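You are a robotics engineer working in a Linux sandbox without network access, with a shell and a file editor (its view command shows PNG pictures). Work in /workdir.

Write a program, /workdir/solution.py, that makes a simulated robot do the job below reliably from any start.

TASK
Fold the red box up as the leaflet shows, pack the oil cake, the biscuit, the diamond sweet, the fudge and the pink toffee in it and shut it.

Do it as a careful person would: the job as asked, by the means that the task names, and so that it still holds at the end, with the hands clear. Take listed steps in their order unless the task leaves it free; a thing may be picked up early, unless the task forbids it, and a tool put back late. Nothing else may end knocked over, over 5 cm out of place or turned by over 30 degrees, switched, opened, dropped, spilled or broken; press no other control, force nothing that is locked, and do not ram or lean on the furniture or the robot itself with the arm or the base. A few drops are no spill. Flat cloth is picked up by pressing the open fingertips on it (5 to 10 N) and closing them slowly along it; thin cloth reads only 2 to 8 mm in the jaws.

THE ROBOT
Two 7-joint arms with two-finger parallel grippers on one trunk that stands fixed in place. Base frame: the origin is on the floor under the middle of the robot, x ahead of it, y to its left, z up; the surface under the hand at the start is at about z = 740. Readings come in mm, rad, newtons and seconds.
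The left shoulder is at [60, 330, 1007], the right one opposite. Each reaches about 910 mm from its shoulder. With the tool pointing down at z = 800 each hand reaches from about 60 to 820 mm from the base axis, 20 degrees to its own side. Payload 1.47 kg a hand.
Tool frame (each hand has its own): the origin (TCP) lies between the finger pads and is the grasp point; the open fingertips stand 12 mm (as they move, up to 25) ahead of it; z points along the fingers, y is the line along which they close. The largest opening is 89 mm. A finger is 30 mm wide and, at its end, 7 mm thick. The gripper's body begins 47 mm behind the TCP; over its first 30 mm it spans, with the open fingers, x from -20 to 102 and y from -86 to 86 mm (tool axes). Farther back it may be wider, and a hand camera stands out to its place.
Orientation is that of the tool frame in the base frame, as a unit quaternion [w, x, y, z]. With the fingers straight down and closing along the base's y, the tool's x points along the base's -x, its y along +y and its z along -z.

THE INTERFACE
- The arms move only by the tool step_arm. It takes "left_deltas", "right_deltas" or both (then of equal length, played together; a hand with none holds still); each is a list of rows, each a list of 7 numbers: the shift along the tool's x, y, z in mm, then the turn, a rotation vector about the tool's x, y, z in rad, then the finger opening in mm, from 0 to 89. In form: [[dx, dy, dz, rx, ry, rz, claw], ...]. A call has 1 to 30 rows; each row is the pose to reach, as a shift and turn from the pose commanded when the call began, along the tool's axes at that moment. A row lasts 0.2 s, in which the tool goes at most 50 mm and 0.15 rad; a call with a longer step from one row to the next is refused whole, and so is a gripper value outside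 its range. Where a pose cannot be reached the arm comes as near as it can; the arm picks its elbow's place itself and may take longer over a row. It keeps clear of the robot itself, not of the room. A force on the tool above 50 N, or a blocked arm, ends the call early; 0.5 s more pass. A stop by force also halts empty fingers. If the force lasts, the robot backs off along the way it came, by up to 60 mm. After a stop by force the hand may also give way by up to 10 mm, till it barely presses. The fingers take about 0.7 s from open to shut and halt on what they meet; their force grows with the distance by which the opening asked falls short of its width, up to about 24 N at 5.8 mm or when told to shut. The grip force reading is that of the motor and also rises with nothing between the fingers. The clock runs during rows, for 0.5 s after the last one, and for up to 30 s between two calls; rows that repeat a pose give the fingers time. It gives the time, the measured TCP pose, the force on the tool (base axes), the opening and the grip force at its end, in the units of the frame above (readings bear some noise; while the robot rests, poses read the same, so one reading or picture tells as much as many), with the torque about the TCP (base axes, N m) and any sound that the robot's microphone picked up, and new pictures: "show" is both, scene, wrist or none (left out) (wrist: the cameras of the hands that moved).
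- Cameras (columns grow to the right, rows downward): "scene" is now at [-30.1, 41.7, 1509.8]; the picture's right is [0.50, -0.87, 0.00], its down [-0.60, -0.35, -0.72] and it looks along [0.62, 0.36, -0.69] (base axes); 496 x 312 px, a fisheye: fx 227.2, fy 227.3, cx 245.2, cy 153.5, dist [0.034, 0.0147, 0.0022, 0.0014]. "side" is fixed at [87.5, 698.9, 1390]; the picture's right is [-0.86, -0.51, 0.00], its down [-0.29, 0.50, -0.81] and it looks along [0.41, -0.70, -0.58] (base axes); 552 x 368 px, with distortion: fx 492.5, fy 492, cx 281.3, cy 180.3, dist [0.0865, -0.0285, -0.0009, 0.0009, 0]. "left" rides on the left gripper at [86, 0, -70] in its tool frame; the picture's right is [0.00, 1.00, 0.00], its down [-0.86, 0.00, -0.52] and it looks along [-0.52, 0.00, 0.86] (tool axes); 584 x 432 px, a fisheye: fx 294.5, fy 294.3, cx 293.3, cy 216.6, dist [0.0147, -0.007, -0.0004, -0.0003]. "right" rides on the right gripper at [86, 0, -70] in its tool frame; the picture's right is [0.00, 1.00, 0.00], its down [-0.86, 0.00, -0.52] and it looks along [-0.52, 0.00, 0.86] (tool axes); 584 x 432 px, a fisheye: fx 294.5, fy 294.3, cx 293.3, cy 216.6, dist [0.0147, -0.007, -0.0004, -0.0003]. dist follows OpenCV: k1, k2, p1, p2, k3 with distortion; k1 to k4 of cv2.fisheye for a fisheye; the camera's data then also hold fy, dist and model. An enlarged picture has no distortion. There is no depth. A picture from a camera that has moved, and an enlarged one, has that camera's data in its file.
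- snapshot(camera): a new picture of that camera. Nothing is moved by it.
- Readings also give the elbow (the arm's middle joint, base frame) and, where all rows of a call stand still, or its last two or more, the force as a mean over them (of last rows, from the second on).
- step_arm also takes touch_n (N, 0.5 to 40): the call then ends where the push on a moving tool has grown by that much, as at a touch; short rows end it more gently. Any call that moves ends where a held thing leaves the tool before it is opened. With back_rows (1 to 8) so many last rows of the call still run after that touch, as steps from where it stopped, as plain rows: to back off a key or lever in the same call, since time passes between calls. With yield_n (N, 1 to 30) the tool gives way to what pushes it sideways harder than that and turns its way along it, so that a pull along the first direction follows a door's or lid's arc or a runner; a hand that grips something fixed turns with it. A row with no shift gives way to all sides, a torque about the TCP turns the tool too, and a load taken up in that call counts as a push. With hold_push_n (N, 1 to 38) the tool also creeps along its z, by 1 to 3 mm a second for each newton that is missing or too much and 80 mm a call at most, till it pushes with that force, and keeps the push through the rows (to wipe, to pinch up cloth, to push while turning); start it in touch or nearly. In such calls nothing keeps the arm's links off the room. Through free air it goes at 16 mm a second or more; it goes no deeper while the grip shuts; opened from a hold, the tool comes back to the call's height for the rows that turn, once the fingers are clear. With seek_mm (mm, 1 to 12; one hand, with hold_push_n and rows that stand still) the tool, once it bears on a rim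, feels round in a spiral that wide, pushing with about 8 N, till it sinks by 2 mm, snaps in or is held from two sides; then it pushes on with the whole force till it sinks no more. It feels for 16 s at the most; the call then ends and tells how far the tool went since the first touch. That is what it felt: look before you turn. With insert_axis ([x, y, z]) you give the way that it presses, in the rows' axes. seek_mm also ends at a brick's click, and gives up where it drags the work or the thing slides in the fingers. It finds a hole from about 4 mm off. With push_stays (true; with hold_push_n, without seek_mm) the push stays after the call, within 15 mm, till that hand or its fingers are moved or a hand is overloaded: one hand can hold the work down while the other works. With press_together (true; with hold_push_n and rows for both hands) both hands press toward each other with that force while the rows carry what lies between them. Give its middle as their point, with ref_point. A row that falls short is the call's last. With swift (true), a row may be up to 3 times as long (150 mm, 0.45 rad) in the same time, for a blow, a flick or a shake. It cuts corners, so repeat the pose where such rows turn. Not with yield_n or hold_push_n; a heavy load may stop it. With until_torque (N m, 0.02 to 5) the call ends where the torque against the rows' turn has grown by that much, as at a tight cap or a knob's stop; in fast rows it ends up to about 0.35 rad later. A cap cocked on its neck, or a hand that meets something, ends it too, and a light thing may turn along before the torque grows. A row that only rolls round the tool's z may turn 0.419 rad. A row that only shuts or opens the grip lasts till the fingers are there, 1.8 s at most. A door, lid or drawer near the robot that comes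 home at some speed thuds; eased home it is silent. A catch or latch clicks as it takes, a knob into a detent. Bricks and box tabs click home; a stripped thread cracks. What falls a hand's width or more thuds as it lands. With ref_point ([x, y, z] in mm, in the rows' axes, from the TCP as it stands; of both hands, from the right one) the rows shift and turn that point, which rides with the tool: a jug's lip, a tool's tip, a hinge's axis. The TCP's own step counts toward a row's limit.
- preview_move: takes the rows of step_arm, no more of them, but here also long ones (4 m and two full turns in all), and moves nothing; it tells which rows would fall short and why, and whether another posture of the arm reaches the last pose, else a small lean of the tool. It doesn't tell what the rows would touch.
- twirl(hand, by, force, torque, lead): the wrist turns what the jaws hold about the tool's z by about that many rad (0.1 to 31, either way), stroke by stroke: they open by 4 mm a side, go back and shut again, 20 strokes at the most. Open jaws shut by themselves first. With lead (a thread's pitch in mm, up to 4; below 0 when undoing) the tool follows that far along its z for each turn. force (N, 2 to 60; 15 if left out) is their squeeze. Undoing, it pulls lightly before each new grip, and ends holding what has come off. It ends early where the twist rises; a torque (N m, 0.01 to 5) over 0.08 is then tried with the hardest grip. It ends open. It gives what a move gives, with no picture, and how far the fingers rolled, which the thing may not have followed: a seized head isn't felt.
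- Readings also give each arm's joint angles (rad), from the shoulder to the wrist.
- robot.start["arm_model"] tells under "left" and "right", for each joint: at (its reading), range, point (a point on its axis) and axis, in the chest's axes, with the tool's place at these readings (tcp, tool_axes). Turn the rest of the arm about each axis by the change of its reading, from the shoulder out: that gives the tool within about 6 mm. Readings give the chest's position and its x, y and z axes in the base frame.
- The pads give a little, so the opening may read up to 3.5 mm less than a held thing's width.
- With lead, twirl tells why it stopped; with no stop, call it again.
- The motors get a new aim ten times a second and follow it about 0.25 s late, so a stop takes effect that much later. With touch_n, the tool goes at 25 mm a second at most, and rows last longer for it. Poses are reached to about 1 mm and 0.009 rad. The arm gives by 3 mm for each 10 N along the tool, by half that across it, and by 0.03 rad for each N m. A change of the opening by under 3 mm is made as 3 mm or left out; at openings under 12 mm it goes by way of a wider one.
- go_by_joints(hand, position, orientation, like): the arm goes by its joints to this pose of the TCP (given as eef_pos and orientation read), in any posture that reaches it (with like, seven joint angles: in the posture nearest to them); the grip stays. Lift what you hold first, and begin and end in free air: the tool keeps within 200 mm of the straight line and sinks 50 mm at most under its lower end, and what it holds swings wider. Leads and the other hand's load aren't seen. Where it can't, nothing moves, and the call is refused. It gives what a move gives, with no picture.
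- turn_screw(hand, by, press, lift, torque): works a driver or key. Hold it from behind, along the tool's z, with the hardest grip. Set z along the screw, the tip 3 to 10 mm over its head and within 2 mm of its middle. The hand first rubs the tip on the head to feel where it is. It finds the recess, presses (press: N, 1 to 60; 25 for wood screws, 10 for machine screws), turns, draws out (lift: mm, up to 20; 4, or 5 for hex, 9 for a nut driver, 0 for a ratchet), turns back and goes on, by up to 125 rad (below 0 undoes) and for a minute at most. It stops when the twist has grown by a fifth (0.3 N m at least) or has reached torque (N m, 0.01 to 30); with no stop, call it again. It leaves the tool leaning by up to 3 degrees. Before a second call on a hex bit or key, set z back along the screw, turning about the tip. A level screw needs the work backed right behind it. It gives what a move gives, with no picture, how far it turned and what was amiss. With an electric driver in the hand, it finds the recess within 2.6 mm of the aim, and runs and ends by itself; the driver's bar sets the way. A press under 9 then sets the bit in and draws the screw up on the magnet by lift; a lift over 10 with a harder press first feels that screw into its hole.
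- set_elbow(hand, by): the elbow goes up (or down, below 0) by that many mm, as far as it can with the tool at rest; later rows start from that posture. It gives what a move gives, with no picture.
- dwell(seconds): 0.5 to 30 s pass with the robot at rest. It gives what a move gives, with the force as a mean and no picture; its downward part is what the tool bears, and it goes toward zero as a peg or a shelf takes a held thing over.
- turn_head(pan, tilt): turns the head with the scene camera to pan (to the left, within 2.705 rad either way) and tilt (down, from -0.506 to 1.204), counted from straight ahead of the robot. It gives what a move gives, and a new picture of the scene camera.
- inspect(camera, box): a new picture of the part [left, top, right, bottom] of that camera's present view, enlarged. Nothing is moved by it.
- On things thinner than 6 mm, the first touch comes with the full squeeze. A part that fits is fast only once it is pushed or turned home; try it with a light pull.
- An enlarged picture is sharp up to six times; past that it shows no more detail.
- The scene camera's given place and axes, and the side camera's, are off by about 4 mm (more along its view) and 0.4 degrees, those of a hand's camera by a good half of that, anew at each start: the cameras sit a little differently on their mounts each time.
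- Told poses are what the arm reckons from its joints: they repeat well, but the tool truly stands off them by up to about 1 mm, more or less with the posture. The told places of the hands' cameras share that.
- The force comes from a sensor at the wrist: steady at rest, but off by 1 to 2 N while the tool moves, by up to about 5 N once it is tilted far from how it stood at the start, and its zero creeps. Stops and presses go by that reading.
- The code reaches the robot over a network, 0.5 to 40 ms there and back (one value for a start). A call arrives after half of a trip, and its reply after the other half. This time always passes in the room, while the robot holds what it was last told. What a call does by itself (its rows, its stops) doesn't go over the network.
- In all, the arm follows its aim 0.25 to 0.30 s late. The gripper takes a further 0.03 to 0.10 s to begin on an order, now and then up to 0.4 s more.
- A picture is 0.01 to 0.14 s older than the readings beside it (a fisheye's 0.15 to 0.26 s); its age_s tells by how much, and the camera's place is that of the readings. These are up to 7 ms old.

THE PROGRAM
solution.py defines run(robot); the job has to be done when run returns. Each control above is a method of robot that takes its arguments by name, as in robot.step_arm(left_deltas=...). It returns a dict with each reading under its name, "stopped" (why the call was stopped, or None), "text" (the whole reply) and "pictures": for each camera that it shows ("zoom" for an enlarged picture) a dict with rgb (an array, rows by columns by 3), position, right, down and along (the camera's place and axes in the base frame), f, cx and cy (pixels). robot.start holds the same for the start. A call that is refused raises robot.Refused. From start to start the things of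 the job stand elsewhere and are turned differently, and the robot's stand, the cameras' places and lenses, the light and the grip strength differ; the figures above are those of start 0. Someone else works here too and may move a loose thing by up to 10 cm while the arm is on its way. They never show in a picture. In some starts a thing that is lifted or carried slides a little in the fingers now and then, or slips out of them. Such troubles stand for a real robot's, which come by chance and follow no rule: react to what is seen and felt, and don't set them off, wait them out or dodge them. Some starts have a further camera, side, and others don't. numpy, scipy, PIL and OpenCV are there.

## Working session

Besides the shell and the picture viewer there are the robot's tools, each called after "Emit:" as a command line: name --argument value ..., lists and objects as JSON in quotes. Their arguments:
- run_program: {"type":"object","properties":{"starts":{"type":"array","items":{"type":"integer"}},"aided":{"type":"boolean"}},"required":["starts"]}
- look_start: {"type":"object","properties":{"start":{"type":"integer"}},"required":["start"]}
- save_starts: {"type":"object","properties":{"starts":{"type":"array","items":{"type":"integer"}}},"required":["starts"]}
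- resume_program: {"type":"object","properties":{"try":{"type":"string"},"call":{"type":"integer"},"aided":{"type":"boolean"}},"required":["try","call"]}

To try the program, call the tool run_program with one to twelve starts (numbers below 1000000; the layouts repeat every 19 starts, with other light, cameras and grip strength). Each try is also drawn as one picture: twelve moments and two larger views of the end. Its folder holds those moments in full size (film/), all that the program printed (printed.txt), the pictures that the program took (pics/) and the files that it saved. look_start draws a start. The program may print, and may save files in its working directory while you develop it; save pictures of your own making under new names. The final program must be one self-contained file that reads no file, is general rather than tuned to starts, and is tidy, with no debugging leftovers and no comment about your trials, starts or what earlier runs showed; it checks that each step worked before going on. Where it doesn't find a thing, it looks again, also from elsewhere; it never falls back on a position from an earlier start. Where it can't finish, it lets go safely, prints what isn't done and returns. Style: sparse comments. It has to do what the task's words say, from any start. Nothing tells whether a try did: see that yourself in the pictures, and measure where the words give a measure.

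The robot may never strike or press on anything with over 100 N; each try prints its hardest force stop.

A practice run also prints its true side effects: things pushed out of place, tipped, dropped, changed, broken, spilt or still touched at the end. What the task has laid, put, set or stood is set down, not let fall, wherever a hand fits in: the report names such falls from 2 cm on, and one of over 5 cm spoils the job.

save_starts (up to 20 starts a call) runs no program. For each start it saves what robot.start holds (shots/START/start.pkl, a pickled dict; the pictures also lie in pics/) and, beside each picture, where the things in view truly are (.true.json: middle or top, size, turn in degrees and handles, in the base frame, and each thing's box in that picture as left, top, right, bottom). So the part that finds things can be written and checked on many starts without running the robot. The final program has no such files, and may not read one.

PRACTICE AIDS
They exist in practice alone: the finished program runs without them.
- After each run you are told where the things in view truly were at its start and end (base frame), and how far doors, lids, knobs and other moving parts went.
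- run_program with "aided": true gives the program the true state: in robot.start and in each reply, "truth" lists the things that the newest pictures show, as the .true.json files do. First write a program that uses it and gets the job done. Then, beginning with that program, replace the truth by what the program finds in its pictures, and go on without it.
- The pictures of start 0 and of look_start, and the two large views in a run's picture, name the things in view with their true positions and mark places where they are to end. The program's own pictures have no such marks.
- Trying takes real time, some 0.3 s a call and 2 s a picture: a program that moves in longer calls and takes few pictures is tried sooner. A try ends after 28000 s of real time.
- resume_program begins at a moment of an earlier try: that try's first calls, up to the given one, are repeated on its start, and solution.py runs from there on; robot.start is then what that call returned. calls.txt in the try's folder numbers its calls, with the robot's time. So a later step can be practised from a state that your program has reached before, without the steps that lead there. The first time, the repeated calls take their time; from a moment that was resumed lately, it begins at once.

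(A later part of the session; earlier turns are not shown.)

View /workdir/v/a.png

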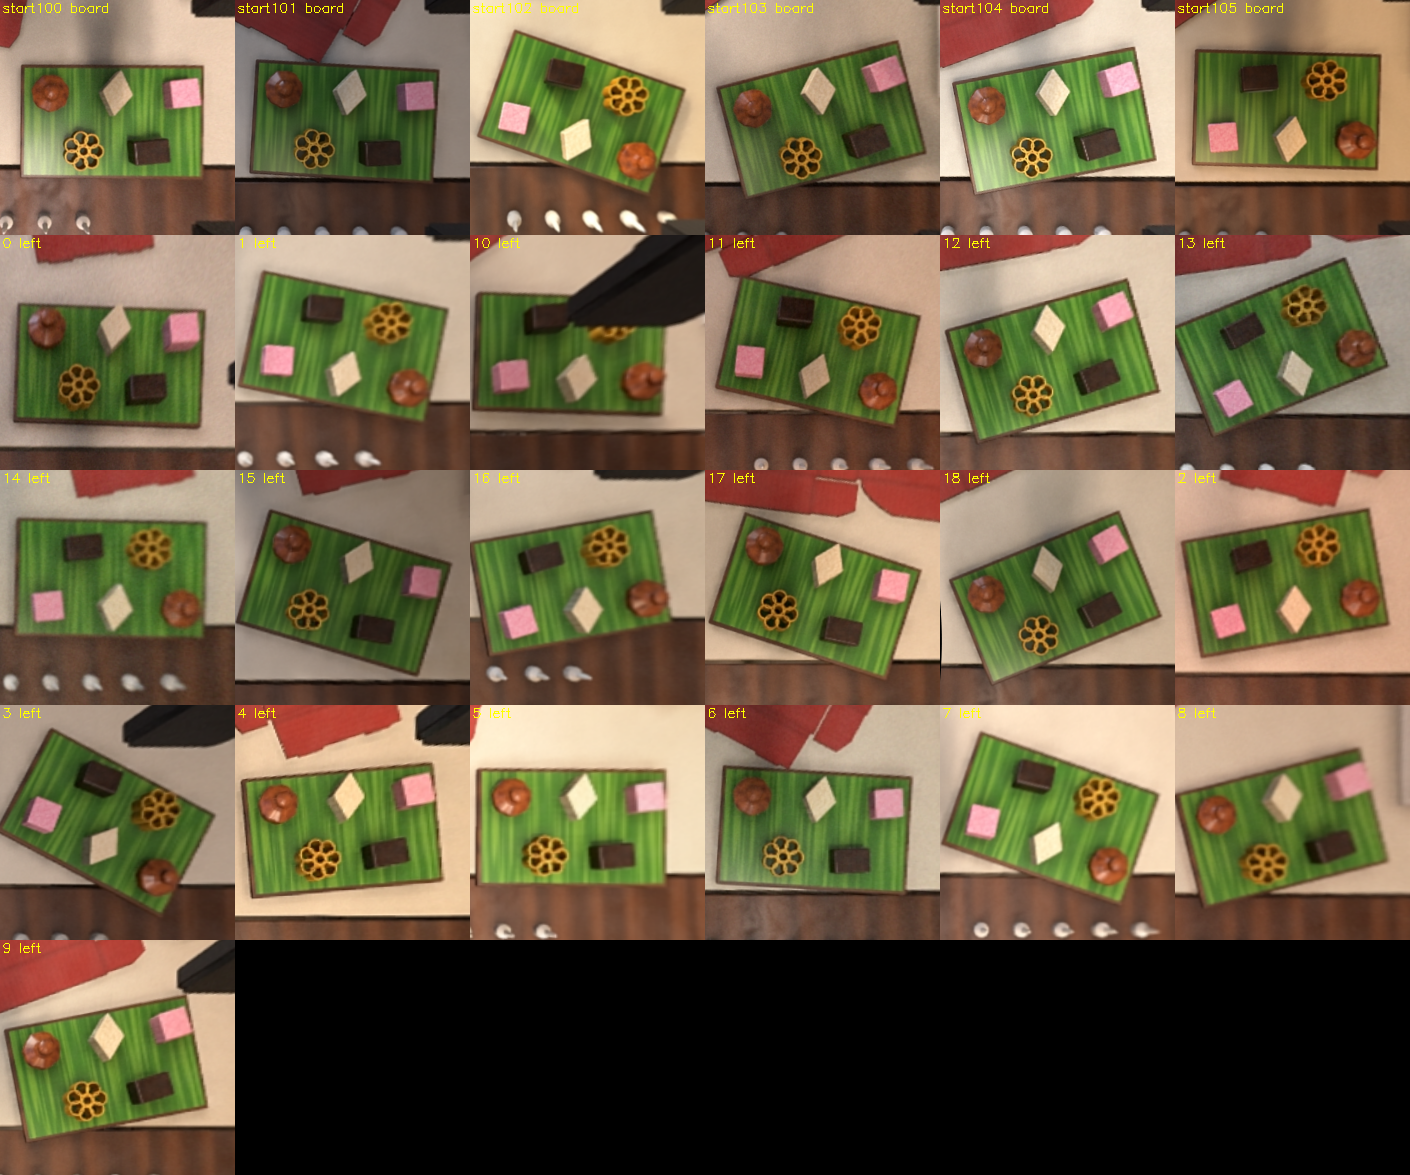

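```bash
cd /workdir && ls && wc -l src/*.py && cat src/1_model.py src/2_vision.py
```

```text
L
__pycache__
dev
geo.py
last.sh
mk.sh
pics
runs
sheet.py
shots
solution.py
src
start0
util.py
v
  137 src/1_model.py
  158 src/2_vision.py
   93 src/3_plan.py
  132 src/4_poses.py
   91 src/5_arms.py
  350 src/6_job.py
  961 total
"""Folds the red mailer box, packs the five sweets in it and shuts it.

Box frame: origin on the table under the middle of the box's floor, +y toward the lid, z up.
A place is (x, y, yaw) on the table, a pose is (position, rotation, finger opening).
Lengths are in mm, angles in degrees.
"""
import re
from contextlib import contextmanager

import cv2
import numpy as np
from scipy.ndimage import distance_transform_edt, map_coordinates
from scipy.optimize import least_squares
from scipy.spatial.transform import Rotation

TABLE = 740.0
DOWN = np.diag([-1.0, 1.0, -1.0])
ACROSS = np.array([[0, 1, 0], [1, 0, 0], [0, 0, -1.0]])
SHOULDERS = {'left': np.array([60, 330, 1007.0]), 'right': np.array([60, -330, 1007.0])}
WRIST = 247


class Unfinished(Exception):
    pass


def vec(*values):
    return np.array(values, float)


def spin(rotvec):
    return Rotation.from_rotvec(np.radians(rotvec)).as_matrix()


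def rx(a):
    return spin([a, 0, 0])


def ry(a):
    return spin([0, a, 0])


def rz(a):
    return spin([0, 0, a])


def cos_sin(a):
    return np.cos(np.radians(a)), np.sin(np.radians(a))


def bearing(v):
    return np.degrees(np.arctan2(v[1], v[0]))


def wrap(a, middle=0.0, period=360):
    return (a - middle + period / 2) % period - period / 2 + middle


def placed(points, place):
    return points @ rz(place[2]).T + vec(place[0], place[1], TABLE)


def unplaced(points, place):
    return (points - vec(place[0], place[1], TABLE)) @ rz(place[2])


# ---------------------------------------------------------------- the card

def mirrored(half):
    return half + [(-x, y) for x, y in half[::-1]]


def card_panels():
    """Per panel: its parent, a point on its crease, the axis of its fold, its outline in the flat blank."""
    panels = {
        'floor': (None, (0, -83), (1, 0), mirrored([(81.5, -81.5), (81.5, 81.5)])),
        'back': ('floor', (0, 81.5), (1, 0), mirrored([(81.5, 81.5), (81.5, 131.5)])),
        'lid': ('back', (0, 131.5), (1, 0), mirrored([(77, 131.5), (77, 285)])),
        'tuck': ('lid', (0, 285), (1, 0), mirrored([(71.5, 285), (60.5, 326.5)])),
        'front': ('floor', (0, -81.5), (-1, 0), mirrored([(81.5, -131.2), (81.5, -81.5)])),
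        'top': ('front', (0, -131.2), (-1, 0), mirrored([(78, -138), (78, -131.2)])),
        'inner': ('top', (0, -138), (-1, 0),
                  mirrored([(29, -185), (31, -187.5), (59, -187.5), (61, -185), (75, -185), (78, -138)])),
    }
    side = [(81.5, -78.5), (131, -78.5), (131, 78.5), (81.5, 78.5)]
    wing = [(77, 137.5), (93, 145.5), (106.5, 161.5), (118.5, 184), (118.5, 262), (77, 278)]
    ear = [(85.5, 78), (129.2, 78), (129.2, 115), (120, 136.4), (85.5, 136.4)]
    for s in (1, -1):
        panels['side', s] = ('floor', (81.5 * s, 0), (0, -s), [(s * x, y) for x, y in side][::s])
        panels['wing', s] = ('lid', (77 * s, 0), (0, -s), [(s * x, y) for x, y in wing][::s])
        for e in (1, -1):
            panels['ear', s, e] = (('side', s), (0, 78 * e), (e, 0), [(s * x, e * y) for x, y in ear][::s * e])
    return panels


PANELS = card_panels()


def frame(name, folds):
    """Rotation and shift that take a panel from the flat blank to where the folds put it."""
    if name is None:
        return np.eye(3), np.zeros(3)
    parent, point, axis, _ = PANELS[name]
    rot, shift = frame(parent, folds)
    if not folds.get(name):
        return rot, shift
    point, turn = vec(*point, 1.5), spin(vec(*axis, 0) * folds[name])
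    return rot @ turn, rot @ (point - turn @ point) + shift


def folded(name, points, folds):
    rot, shift = frame(name, folds)
    return points @ rot.T + shift


def lifted(outline, height):
    return np.insert(np.array(outline, float), 2, height, 1)


def card_shapes(folds):
    return [folded(name, lifted(panel[3], 3), folds) for name, panel in PANELS.items()]


def rim(outline, gap):
    """Points along an anticlockwise outline, with their outward normals."""
    points, normals = [], []
    for a, b in zip(np.array(outline, float), np.roll(outline, -1, 0)):
        length = np.linalg.norm(b - a)
        n = max(1, round(length / gap))
        points += [a + (b - a) * (i + 0.5) / n for i in range(n)]
        normals += [vec(b[1] - a[1], a[0] - b[0]) / length] * n
    return np.array(points), np.array(normals)


RIMS = {name: rim(panel[3], 7) for name, panel in PANELS.items()}


# ---------------------------------------------------------------- pictures

def remounted(pic, mount):
    """The picture, with its camera shifted and turned along the camera's own axes."""
    axes = np.array([pic['right'], pic['down'], pic['along']])
    return {**pic, 'eye': pic['position'] + mount[:3] @ axes, 'axes': spin(mount[3:]).T @ axes}


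def project(pic, points):
    q = (points - pic['eye']) @ pic['axes'].T
    r = np.hypot(q[..., 0], q[..., 1]) + 1e-9
    t = np.minimum(np.arctan2(r, q[..., 2]), 1.6)
    t = t * (1 + sum(k * t ** (2 * i + 2) for i, k in enumerate(pic['dist'])))
    return q[..., :2] * (t / r)[..., None] * vec(pic['f'], pic['fy']) + vec(pic['cx'], pic['cy'])


def sample(image, pixels, outside=0):
    pixels = np.float32(pixels)
    return cv2.remap(np.float32(image), pixels[..., 0], pixels[..., 1], cv2.INTER_LINEAR, borderValue=outside)


class TopView:
    """A picture as it falls on a level plane; rows run along y, columns along x."""

    def __init__(self, pic, middle, half, cell, height=0):
        self.eye, self.cell, self.height = pic['eye'], cell, height
        steps = np.arange(-half, half + cell, cell, float)
        self.cells = np.stack(np.meshgrid(steps + middle[0], steps + middle[1]), -1)
        self.rgb = sample(pic['rgb'], project(pic, np.insert(self.cells, 2, TABLE + height, 2)))

    def cover(self, shapes, place, corner=None, size=None):
        """Mask of the cells that convex shapes at this place hide."""
        mask = np.zeros(size or self.cells.shape[:2], np.float32)
        corner = self.cells[0, 0] if corner is None else corner
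        for shape in shapes:
            rays = placed(shape, place) - self.eye
            flat = self.eye[:2] + rays[:, :2] * (TABLE + self.height - self.eye[2]) / rays[:, 2:]
            cv2.fillConvexPoly(mask, cv2.convexHull(np.int32((flat - corner) / self.cell * 8)), 1, shift=3)
        return mask

    def match(self, votes, shapes, near, radius, yaws):
        """The place at which the shapes cover the best votes, and their mean vote there."""
        half = round(radius / self.cell)
        votes = np.pad(np.float32(votes), half)
        best = (None, -np.inf)
        for yaw in yaws:
            mask = self.cover(shapes, (*near[:2], yaw), near[:2] - half * self.cell, (2 * half + 1,) * 2)
            _, score, _, (u, v) = cv2.minMaxLoc(cv2.matchTemplate(votes, mask / mask.sum(), cv2.TM_CCORR))
            if score > best[1]:
                best = (vec(*self.cells[v, u], yaw), score)
        return best


def is_red(rgb):
    r, g, b = np.moveaxis(np.float32(rgb), -1, 0)
    return (r > 1.9 * g + 4) & (r > 1.9 * b) & (g < 1.4 * b + 8) & (r > 25)


def card_votes(rgb):
    return np.where(is_red(rgb), 1.0, -1.0 * (rgb[..., 1] > 60))


def match_card(pic, folds, near):
    view = TopView(pic, near, 600, 5)
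    place, score = view.match(card_votes(view.rgb), card_shapes(folds), near, 350, range(20, 380, 3))
    return place if score > 0.3 else None


def card_mask(pic, place, folds):
    mask = np.zeros(pic['rgb'].shape[:2], np.float32)
    for name, (points, _) in RIMS.items():
        for face in (0, 3):
            pixels = project(pic, placed(folded(name, lifted(points, face), folds), place))
            cv2.fillPoly(mask, [np.int32(pixels * 8)], 1, shift=3)
    return mask


def guess_folds(pics, place, folds, options):
    """Of the angles that each fold may have, the one that explains the red best; the expected one in doubt."""
    votes, folds = [card_votes(pic['rgb']) for pic in pics], dict(folds)

    def agreement(trial):
        return sum((card_mask(pic, place, trial) * vote).sum() for pic, vote in zip(pics, votes))

    for name, angles in options.items():
        scores = [agreement({**folds, name: a}) for a in angles]
        if max(scores) > agreement(folds) + 80 * len(pics):
            folds[name] = angles[np.argmax(scores)]
    return folds


def silhouette(pic, place, folds):
    """Per panel, the points of its outline that stand out against the background, their pixels and normals."""
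    mask, found = card_mask(pic, place, folds), {}
    for name, (points, normals) in RIMS.items():
        def pixels(flat, face):
            return project(pic, placed(folded(name, lifted(flat, face), folds), place))
        at = pixels(points, 3)
        out = (pixels(points + normals[:, ::-1] * vec(-1, 1), 3) - at)[:, ::-1] * vec(-1, 1)
        out *= np.sign((out * (pixels(points + normals, 3) - at)).sum(1, keepdims=True) + 1e-9)
        out /= np.linalg.norm(out, axis=1, keepdims=True)
        rot, shift = frame(name, folds)
        face = 3.0 * ((unplaced(pic['eye'], place) - shift) @ rot[:, 2] > 1.5)
        at = pixels(points, face)
        clear = sample(mask, at[:, None] + out[:, None] * vec(4, 7, 10)[:, None], 1).max(1) < 0.5
        if clear.any():
            found[name] = lifted(points, face)[clear], at[clear], out[clear]
    return found


def find_edges(pic, at, out, span):
    """How far along each normal the red card gives way to something lighter; nan where it doesn't."""
    steps = np.arange(-span - 3, span + 3.1, 0.5)
    rgb = sample(pic['rgb'], at[:, None] + out[:, None] * steps[:, None])
    tint = rgb[..., 0] - rgb[..., 1]
    inner, outer = rgb[:, :-12], rgb[:, 12:]
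    valid = is_red(inner) & ~is_red(outer) & (outer[..., 1] > 1.4 * inner[..., 1])
    drop = (tint[:, 4:-8] - tint[:, 8:-4]) * valid
    rows, best = np.arange(len(at))[:, None], drop.argmax(1)
    near = best[:, None] + np.arange(12)
    slope = np.maximum(tint[rows, near] - tint[rows, near + 1], 0) ** 2 + 1e-6
    return np.where(drop.max(1) > 8, (slope * (steps[near] + 0.25)).sum(1) / slope.sum(1), np.nan)


def fit_card(pics, place, folds, loose=(), calibrate=False):
    """Fits the card's place, the loose folds and, if asked, the camera's mount to the card's edges.

    Also gives the share of the expected silhouette that was found where it belongs.
    """
    def unpack(x):
        views = [remounted(pic, x[-6:]) for pic in pics] if calibrate else pics
        return views, x[:3], {**folds, **dict(zip(loose, x[3:]))}

    def misses(x):
        views, where, angles = unpack(x)
        errors = []
        for i, parts, target, out in seen:
            points = np.vstack([folded(name, part[0], angles) for name, part in parts.items()])
            errors.append(((project(views[i], placed(points, where)) - target) * out).sum(1))
        return np.concatenate(errors)

    first = x = np.r_[place, [folds.get(name, 0) for name in loose], np.zeros(6 * calibrate)]
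    doubt = np.r_[30, 30, 10, [15] * len(loose), [2, 2, 3, 0.3, 0.3, 0.3] * calibrate]
    for span in (20, 10, 4, 3):
        views, where, angles = unpack(x)
        seen = []
        for i, pic in enumerate(views):
            parts = silhouette(pic, where, angles)
            if parts:
                at, out = (np.vstack([part[k] for part in parts.values()]) for k in (1, 2))
                seen.append((i, parts, at + out * find_edges(pic, at, out, span)[:, None], out))
        if not seen:
            return place, folds, np.zeros(6), 0
        x = least_squares(lambda v: np.r_[np.nan_to_num(misses(v)), (v - first) / doubt], x,
                          loss='cauchy', f_scale=span / 4, x_scale=doubt, max_nfev=12).x
    return *unpack(x)[1:], x[-6:] if calibrate else np.zeros(6), np.mean(np.abs(misses(x)) < 2)
```

```bash
cd /workdir && cat src/3_plan.py src/4_poses.py src/5_arms.py
```

```text
# ---------------------------------------------------------------- where to work

BLANK = np.vstack([rim(panel[3], 25)[0] for panel in PANELS.values()])
OVERSTROKE = 1.5  # fingertips grip the card no better than the table does, so it lags behind them
TRAY = rim(PANELS['floor'][3], 25)[0]

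# Ground that the card covers, ground that the hands sweep, and where the wrists have to go.
FOLDING = (BLANK, [(-30, -218), (0, -218), (30, -218), (-200, -70), (-200, 0), (-200, 70), (-165, 160), (-165, -160)],
           {'left': [(150, 0, 270), (207, -15, 240), (0, -55, 275), (-20, -85, 245), (0, -78, 320)],
            'right': [(-225, 0, 260), (100, 225, 275), (-100, 225, 275), (-20, 115, 245)]})
PACKING = (np.vstack([TRAY, TRAY + (0, 200)]), [(-70, -125), (0, -125), (70, -125), (-140, -80), (-140, 80), (-150, 250)],
           {'left': [(-25, 38, 300), (-49, -26, 300), (34, 36, 300)],
            'right': [(150, 81, 430), (150, 430, 297), (-150, 430, 297), (0, 20, 320)]})


class Ground:
    """What stands around the flat blank, as the scene camera sees it."""

    def __init__(self, pic, place):
        self.view = view = TopView(pic, (600, -200), 600, 5)
        self.corner = view.cells[0, 0].copy()
        x, y = np.moveaxis(view.cells, -1, 0)
        card = (cv2.dilate(view.cover(card_shapes({}), place), np.ones((7, 7))) > 0) & (view.rgb.argmax(2) == 0)
        high, low = view.rgb.max(2), view.rgb.min(2)
        coloured = (high - low > 0.45 * high + 5) & ~card
        things = cv2.dilate(cv2.erode(np.uint8(coloured), np.ones((3, 3))), np.ones((5, 5)))
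        drawings = self.drawings(is_red(view.rgb) & ~card, (high > 80) & ~coloured)
        self.edge = self.near_edge(view.rgb[..., 1], ~card & (np.abs(y + 150) < 300))
        things[x < np.polyval(self.edge, y) + 15] = 0
        blocked = (things > 0) | (distance_transform_edt(drawings == 0) * view.cell < 55) & drawings.any()
        self.room = (distance_transform_edt(~blocked) - distance_transform_edt(blocked)) * view.cell

    @staticmethod
    def drawings(red, paper):
        """The hull of the leaflet's red drawings."""
        count, labels = cv2.connectedComponents(cv2.morphologyEx(np.uint8(red), cv2.MORPH_OPEN, np.ones((3, 3))))
        hull = np.zeros(red.shape, np.uint8)
        for label in range(1, count):
            blob = np.uint8(labels == label)
            ring = cv2.dilate(blob, np.ones((9, 9))) > cv2.dilate(blob, np.ones((5, 5)))
            if blob.sum() > 20 and paper[ring].mean() > 0.35:
                hull |= blob
        if hull.any():
            cv2.fillConvexPoly(hull, cv2.convexHull(cv2.findNonZero(hull)), 1)
        return hull

    def near_edge(self, light, usable):
        """Slope and offset of the line x(y) at which the dark floor ends."""
        x, y = np.moveaxis(self.view.cells[:, 2:-2], -1, 0)
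        rise = np.clip(light[:, 4:] - light[:, :-4], 0, 90) * (usable[:, 4:] & usable[:, :-4])
        lines = []
        for slope in np.linspace(-0.15, 0.15, 13):
            support, offsets = np.histogram(x - slope * y, np.arange(152.5, 400, 5), weights=rise)
            lines.append((support.max(), slope, offsets[support.argmax()] + 2.5))
        return max(lines)[1:]

    def overlap(self, points, places, margin):
        """How far the points come within the margin of something, at each of the places."""
        c, s = (v[:, None] for v in cos_sin(places[:, 2]))
        (x, y), shifts = np.transpose(points), places[:, :2] - self.corner
        at = np.array([shifts[:, 1:] + s * x + c * y, shifts[:, :1] + c * x - s * y]) / self.view.cell
        return np.maximum(margin - map_coordinates(self.room, at, order=1, mode='nearest'), 0)

    def cost(self, work, places):
        card, hands, wrists = work
        total = (((places - (450, -130, 180)) / (15, 25, 2)) ** 2).sum(1)
        for points, margin, weight in ((card, 0, 0.3), (card, 20, 0.02), (hands, 0, 2), (hands, 25, 0.05)):
            total += weight * self.overlap(points, places, margin).max(1) ** 2
        total += np.maximum(np.polyval(self.edge, places[:, 1]) + 150 - places[:, 0], 0) ** 2 / 4
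        c, s = cos_sin(places[:, 2])
        for hand, points in wrists.items():
            for x, y, z in points:
                wrist = np.c_[places[:, 0] + c * x - s * y, places[:, 1] + s * x + c * y, 0 * c + TABLE + z]
                span = np.linalg.norm(wrist - SHOULDERS[hand], axis=1)
                total += (np.maximum(span - 675, 0) ** 2 + np.maximum(260 - span, 0) ** 2) / 8
        return total

    def best(self, work):
        places = np.mgrid[360:540:10, -330:-40:6, 168:204:4].reshape(3, -1).T.astype(float)
        return places[self.cost(work, places).argmin()]

    def route(self, start, goal):
        """Places along which the blank slides from start to goal, bent around what is in the way."""
        def bent(x):
            return np.vstack([start, x.reshape(-1, 3), goal])

        def strain(x):
            stretch = np.diff(bent(x), axis=0) * (1, 1, 2)
            return np.r_[stretch.ravel(), self.overlap(BLANK, bent(x)[1:-1], 35).max(1)]

        return bent(least_squares(strain, np.linspace(start, goal, 14)[1:-1].ravel(), max_nfev=60).x)


# ---------------------------------------------------------------- poses in the box frame

def reach(opening):
    """How far the fingertips stand ahead of the TCP."""
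    return np.interp(opening, [0, 15, 30, 50, 70, 89], [24.7, 25.1, 25.0, 22.8, 18.8, 12.2])


def tip_at(point, rot, opening, x=0, y=0):
    """The pose that puts the point (x, y) of the fingertips' plane there."""
    return point - rot @ vec(x, y, reach(opening)), rot, opening


def raised(pose, height):
    return pose[0] + vec(0, 0, height), pose[1], pose[2]


def withdrawn(pose, distance):
    return pose[0] - pose[1][:, 2] * distance, pose[1], pose[2]


def opened(pose, opening):
    return pose[0], pose[1], opening


def between(a, b, t):
    turn = Rotation.from_matrix(a[1].T @ b[1]).as_rotvec()
    return a[0] + (b[0] - a[0]) * t, a[1] @ Rotation.from_rotvec(turn * t).as_matrix(), b[2]


def at_wall(azimuth, poses):
    """Poses made for the wall at +x, carried over to the wall at this azimuth."""
    turn, flip = rz(azimuth), rz(180 if azimuth else 0)
    return [(turn @ position, turn @ rot @ flip, opening) for position, rot, opening in poses]


def finger(x, z, tilt, opening, pad=0, y=0, lean=0):
    """Fingers that close along x and lean toward +x; pad picks the outer (1) or the inner (-1) one."""
    return tip_at(vec(x, y, z), rx(-lean) @ ry(tilt) @ ACROSS, opening, y=pad * opening / 2)


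def holder(end, x, y, opening, lean=25):
    """Fingertips' corners on the box's floor, the hand leaning toward the lid (1) or the front (-1)."""
    return tip_at(vec(x, y, 3), rz(90 - 90 * end) @ rx(-lean) @ ACROSS, opening, x=15)


def behind_wall(radius, angle, gap):
    c, s = cos_sin(angle)
    return 81.5 + radius * c + gap * s, 1.5 + radius * s - gap * c


def crease_path():
    """Under a side that stands a little open, then over with it far past upright, for it springs back."""
    under = [(72, 24, 12), (68, 8, 15), (62, 5, 17), (55, 5, 17), (51, 6, 17), (48, 10, 17), (45, 15, 17),
             (40.5, 21, 17), (34.5, 26, 17), (27.5, 30, 18), (17.5, 33, 20)]
    path = [finger(81.5 + x, z, tilt, 0, y=-15) for x, z, tilt in under]
    for a in [*np.linspace(90, 149, 6), *[152] * 55]:
        gap = np.interp(a, (90, 105, 120, 135, 150), (4, 0, -2, -3, -4))
        path.append(finger(*behind_wall(38, a, gap), np.interp(a, (90, 140), (23, 36)), 0, y=-15))
    path += [finger(*behind_wall(40, a, 12), 30, 0, y=-15) for a in (125, 105, 85)]
    return path + [finger(115, 50, 20, 0), finger(125, 90, 10, 0)]


def ear_path(side, end):
    """One finger sweeps the ear inward, and the jaws pinch it against its side wall."""
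    def at(x, y, z=19, opening=24):
        return finger(side * (81.5 + x), z, 0, opening, -side, end * (78 + y), end * 20)

    path = [at(41, 52, 91), at(41, 52, 66), at(41, 52, 40), at(41, 52), at(22, 57)]
    for a in np.arange(12.5, 126, 12.5):
        c, s = cos_sin(a)
        radius = np.interp(a, (0, 70, 100), (43, 44, 42))
        x = np.interp(a, (0, 60, 70, 100), (13, 8.3, 8, 1)) - radius * s + 1.5 * c
        path.append(at(x, radius * c + 1.5 * s + 14, 19, max(24, np.interp(a, (75, 110), (14, 4)) - x)))
    path += [at(-29, -17, 19, 33), at(-26, -22, 19, 29)] + [at(-23, -24, 19, 26)] * 10
    return path + [at(-31, -14, 19, 36), at(-38, 2, 19, 46), at(-38, 20, 19, 56), at(-36, 32, 33, 56), at(-36, 36, 92, 56)]


def scoop_path(edge, z):
    """Drags the front flap's edge up, slips a corner of the finger under it and swings the flap up."""
    def pad(x, height, tilt, roll, yaw):
        return tip_at(vec(x, -15, height), rz(yaw) @ rx(-roll) @ ry(tilt) @ ACROSS, 40, -15, 20)

    x = edge - 3.6
    path = [pad(edge - 3.6 * t * t, z + 26 * t, 6 + 4 * t, 0, -4 * t) for t in (0.15, 0.4, 0.7, 1, 1, 1)]
    path += [pad(x, 24, 10 + 15 * t, 25 * t, -4) for t in (0.25, 0.5, 0.75, 1, 1, 1)]
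    path += [pad(x + 6 * t * t, 24, 25, 25, -4 + 26 * t) for t in (0.25, 0.5, 0.75, 1, 1, 1)]
    for a in (18, 24, 29, 35, 35, 35, 40, 46, 51, 57, 62, 62, 62):
        c, s = cos_sin(a)
        path.append(pad(83.5 + 98.5 * c, 98.5 * s - 2, 25, 25, 22))
    return path, [pad(161, 90, 25, 20, 15), pad(196, 80, 25, 10, 5), pad(211, 60, 25, 0, 0)]


def roll_path():
    """Raises the front wall, rolls its inner half over the ears and pinches it home."""
    path = [finger(205, 30, 25, 0), finger(190, 16, 25, 0), finger(178, 16, 25, 0)]
    for a, gap in ((26, 14), (38, 13), (50, 12), (64, 10), (78, 8), (90, 5), (100, 2)):
        path.append(finger(*behind_wall(88, a, gap), 25, 0))
    over = [(60, 82, 25, 25), (51, 74, 25, 50), (44, 64, 22, 62), (40, 54, 20, 58), (39, 47, 16, 50), (39, 41, 12, 47),
            (42, 33, 9, 42), (42, 33, 9, 42), (46, 26, 6, 38), (49, 15, 3, 35), (53, 7, 0, 30), (55, 5.5, 0, 28)]
    path += [finger(*waypoint, pad=-1) for waypoint in over]
    return path + [finger(73, 5.5, 0, 18), finger(78, 6, 0, 8), finger(79, 7.5, 0, 0)]


def wall(z, opening, tilt=0, out=0):
    """Astride the front wall, the tray tipped over its front edge by tilt."""
    position, rot, _ = at_wall(-90, [finger(78 + out, z, 0, opening)])[0]
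    return folded('floor', position, {'floor': tilt}), rx(tilt) @ rot, opening


def flap(name, angle, opening, **folds):
    """Astride a wing or the tuck flap, the hand coming from beyond the lid."""
    x, y, azimuth = 0, 303, 90
    if name != 'tuck':
        slant = np.interp(angle, (0, 30, 90), (10, 15, 45))
        x, y, azimuth = name[1] * np.interp(slant, (10, 45), (103, 100)), 243, 90 - name[1] * slant
    rot, shift = frame(name, {**folds, name: angle})
    return tip_at(rot @ vec(x, y, 1.5) + shift, rot @ rz(azimuth - 90) @ rx(-90) @ DOWN, opening)


def pusher(gap=0, **folds):
    """Closed fingers on the outside of the lid."""
    slope = sum(folds.values())
    pitch = np.interp(slope, (38, 60, 90, 130, 180), (28, 38, 52, 70, 75))
    point = vec(0, 262, -gap - 7 * abs(cos_sin(slope - pitch)[0]))
    return tip_at(folded('lid', point, folds), rx(pitch - 90) @ DOWN, 0)


def ramp(y, z):
    """Closed fingers that slope over the front wall, to lead the tuck flap in behind it."""
    return tip_at(vec(0, y, z), rx(25) @ rz(180) @ ACROSS, 0, x=-15)


# ---------------------------------------------------------------- the robot

class Arms:
    """Plays paths of poses in the base frame, and keeps track of what each hand was last told."""

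    def __init__(self, robot):
        self.robot, self.reply = robot, robot.start
        self.aim = {hand: (*self.pose(hand), 89) for hand in SHOULDERS}
        self.mounts = {camera: np.zeros(6) for camera in ('scene', 'left', 'right')}

    def pose(self, hand):
        w, x, y, z = self.reply[hand + '_orientation']
        return vec(*self.reply[hand + '_eef_pos']), Rotation.from_quat([x, y, z, w]).as_matrix()

    def sync(self, hand):
        self.aim[hand] = (self.pose(hand)[0], *self.aim[hand][1:])

    def force(self, hand):
        return vec(*self.reply.get(hand + '_mean force', self.reply[hand + '_force']))

    def width(self, hand):
        return self.reply[hand + '_gripper_width']

    def is_twisted(self, hand):
        joints = np.degrees(self.reply[hand + '_joint angles'])
        return max(abs(joints[0]), abs(joints[2])) > 140 or abs(joints[4]) > 80

    def picture(self, camera):
        return remounted(self.robot.snapshot(camera=camera)['pictures'][camera], self.mounts[camera])

    def rows(self, paths, stride):
        rows, last = [], self.aim
        for i in range(max(map(len, paths.values()))):
            goal = {hand: path[min(i, len(path) - 1)] for hand, path in paths.items()}
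            count = 1 + int(max(max(np.linalg.norm(pose[0] - last[hand][0]) / stride,
                                    Rotation.from_matrix(last[hand][1].T @ pose[1]).magnitude() / 0.14)
                                for hand, pose in goal.items()))
            rows += [{hand: between(last[hand], goal[hand], (k + 1) / count) for hand in goal} for k in range(count)]
            last = goal
        return rows

    def delta(self, hand, pose):
        position, rot, _ = self.aim[hand]
        return np.r_[rot.T @ (pose[0] - position), Rotation.from_matrix(rot.T @ pose[1]).as_rotvec(), pose[2]].tolist()

    def play(self, paths, stride=45, **options):
        """Runs through the paths; tells whether a touch that was asked for ended them."""
        rows = self.rows(paths, stride)
        while rows:
            size = -(-len(rows) // -(-len(rows) // 30))
            deltas = {hand + '_deltas': [self.delta(hand, row[hand]) for row in rows[:size]] for hand in paths}
            self.reply = self.robot.step_arm(**deltas, **options)
            stop = self.reply['stopped']
            if not stop:
                self.aim.update(rows[size - 1])
                rows = rows[size:]
                continue
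            number = re.search(r'in row (\d+)', stop)
            rows = rows[int(number.group(1)) - 1 if number else size - 1:]
            for hand in paths:
                self.aim[hand] = (*self.pose(hand), rows[0][hand][2])
            if 'as much as was asked' in stop:
                return True
            if 'left the tool' not in stop:
                raise Unfinished(f'a move was stopped ({stop})')
            rows = self.rows({hand: [row[hand] for row in rows] for hand in paths}, stride)
        return False

    def touch(self, hand, pose, force):
        """Feels its way toward the pose; tells whether it met something."""
        start = self.aim[hand]
        if not self.play({hand: [pose]}, 3, touch_n=force):
            return False
        way = pose[0] - start[0]
        self.aim[hand] = between(start, pose, (self.pose(hand)[0] - start[0]) @ way / (way @ way))
        return True

    def swing(self, hand, pose):
        """Goes through free air by the joints, to a posture with the elbow up and the roll untangled."""
        position, rot, _ = pose
        sign = 1 if hand == 'right' else -1
        heading = bearing(position - WRIST * rot[:, 2] - SHOULDERS[hand])
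        like = np.radians([sign * heading, 20, 0, 110, 0, 75, sign * wrap(heading - bearing(rot[:, 0]))])
        x, y, z, w = Rotation.from_matrix(rot).as_quat().tolist()
        self.reply = self.robot.go_by_joints(hand=hand, position=position.tolist(), orientation=[w, x, y, z], like=like.tolist())
        if self.reply['stopped']:
            self.aim[hand] = (*self.pose(hand), self.aim[hand][2])
            raise Unfinished(f"a move was stopped ({self.reply['stopped']})")
        self.aim[hand] = (position, rot, self.aim[hand][2])
```

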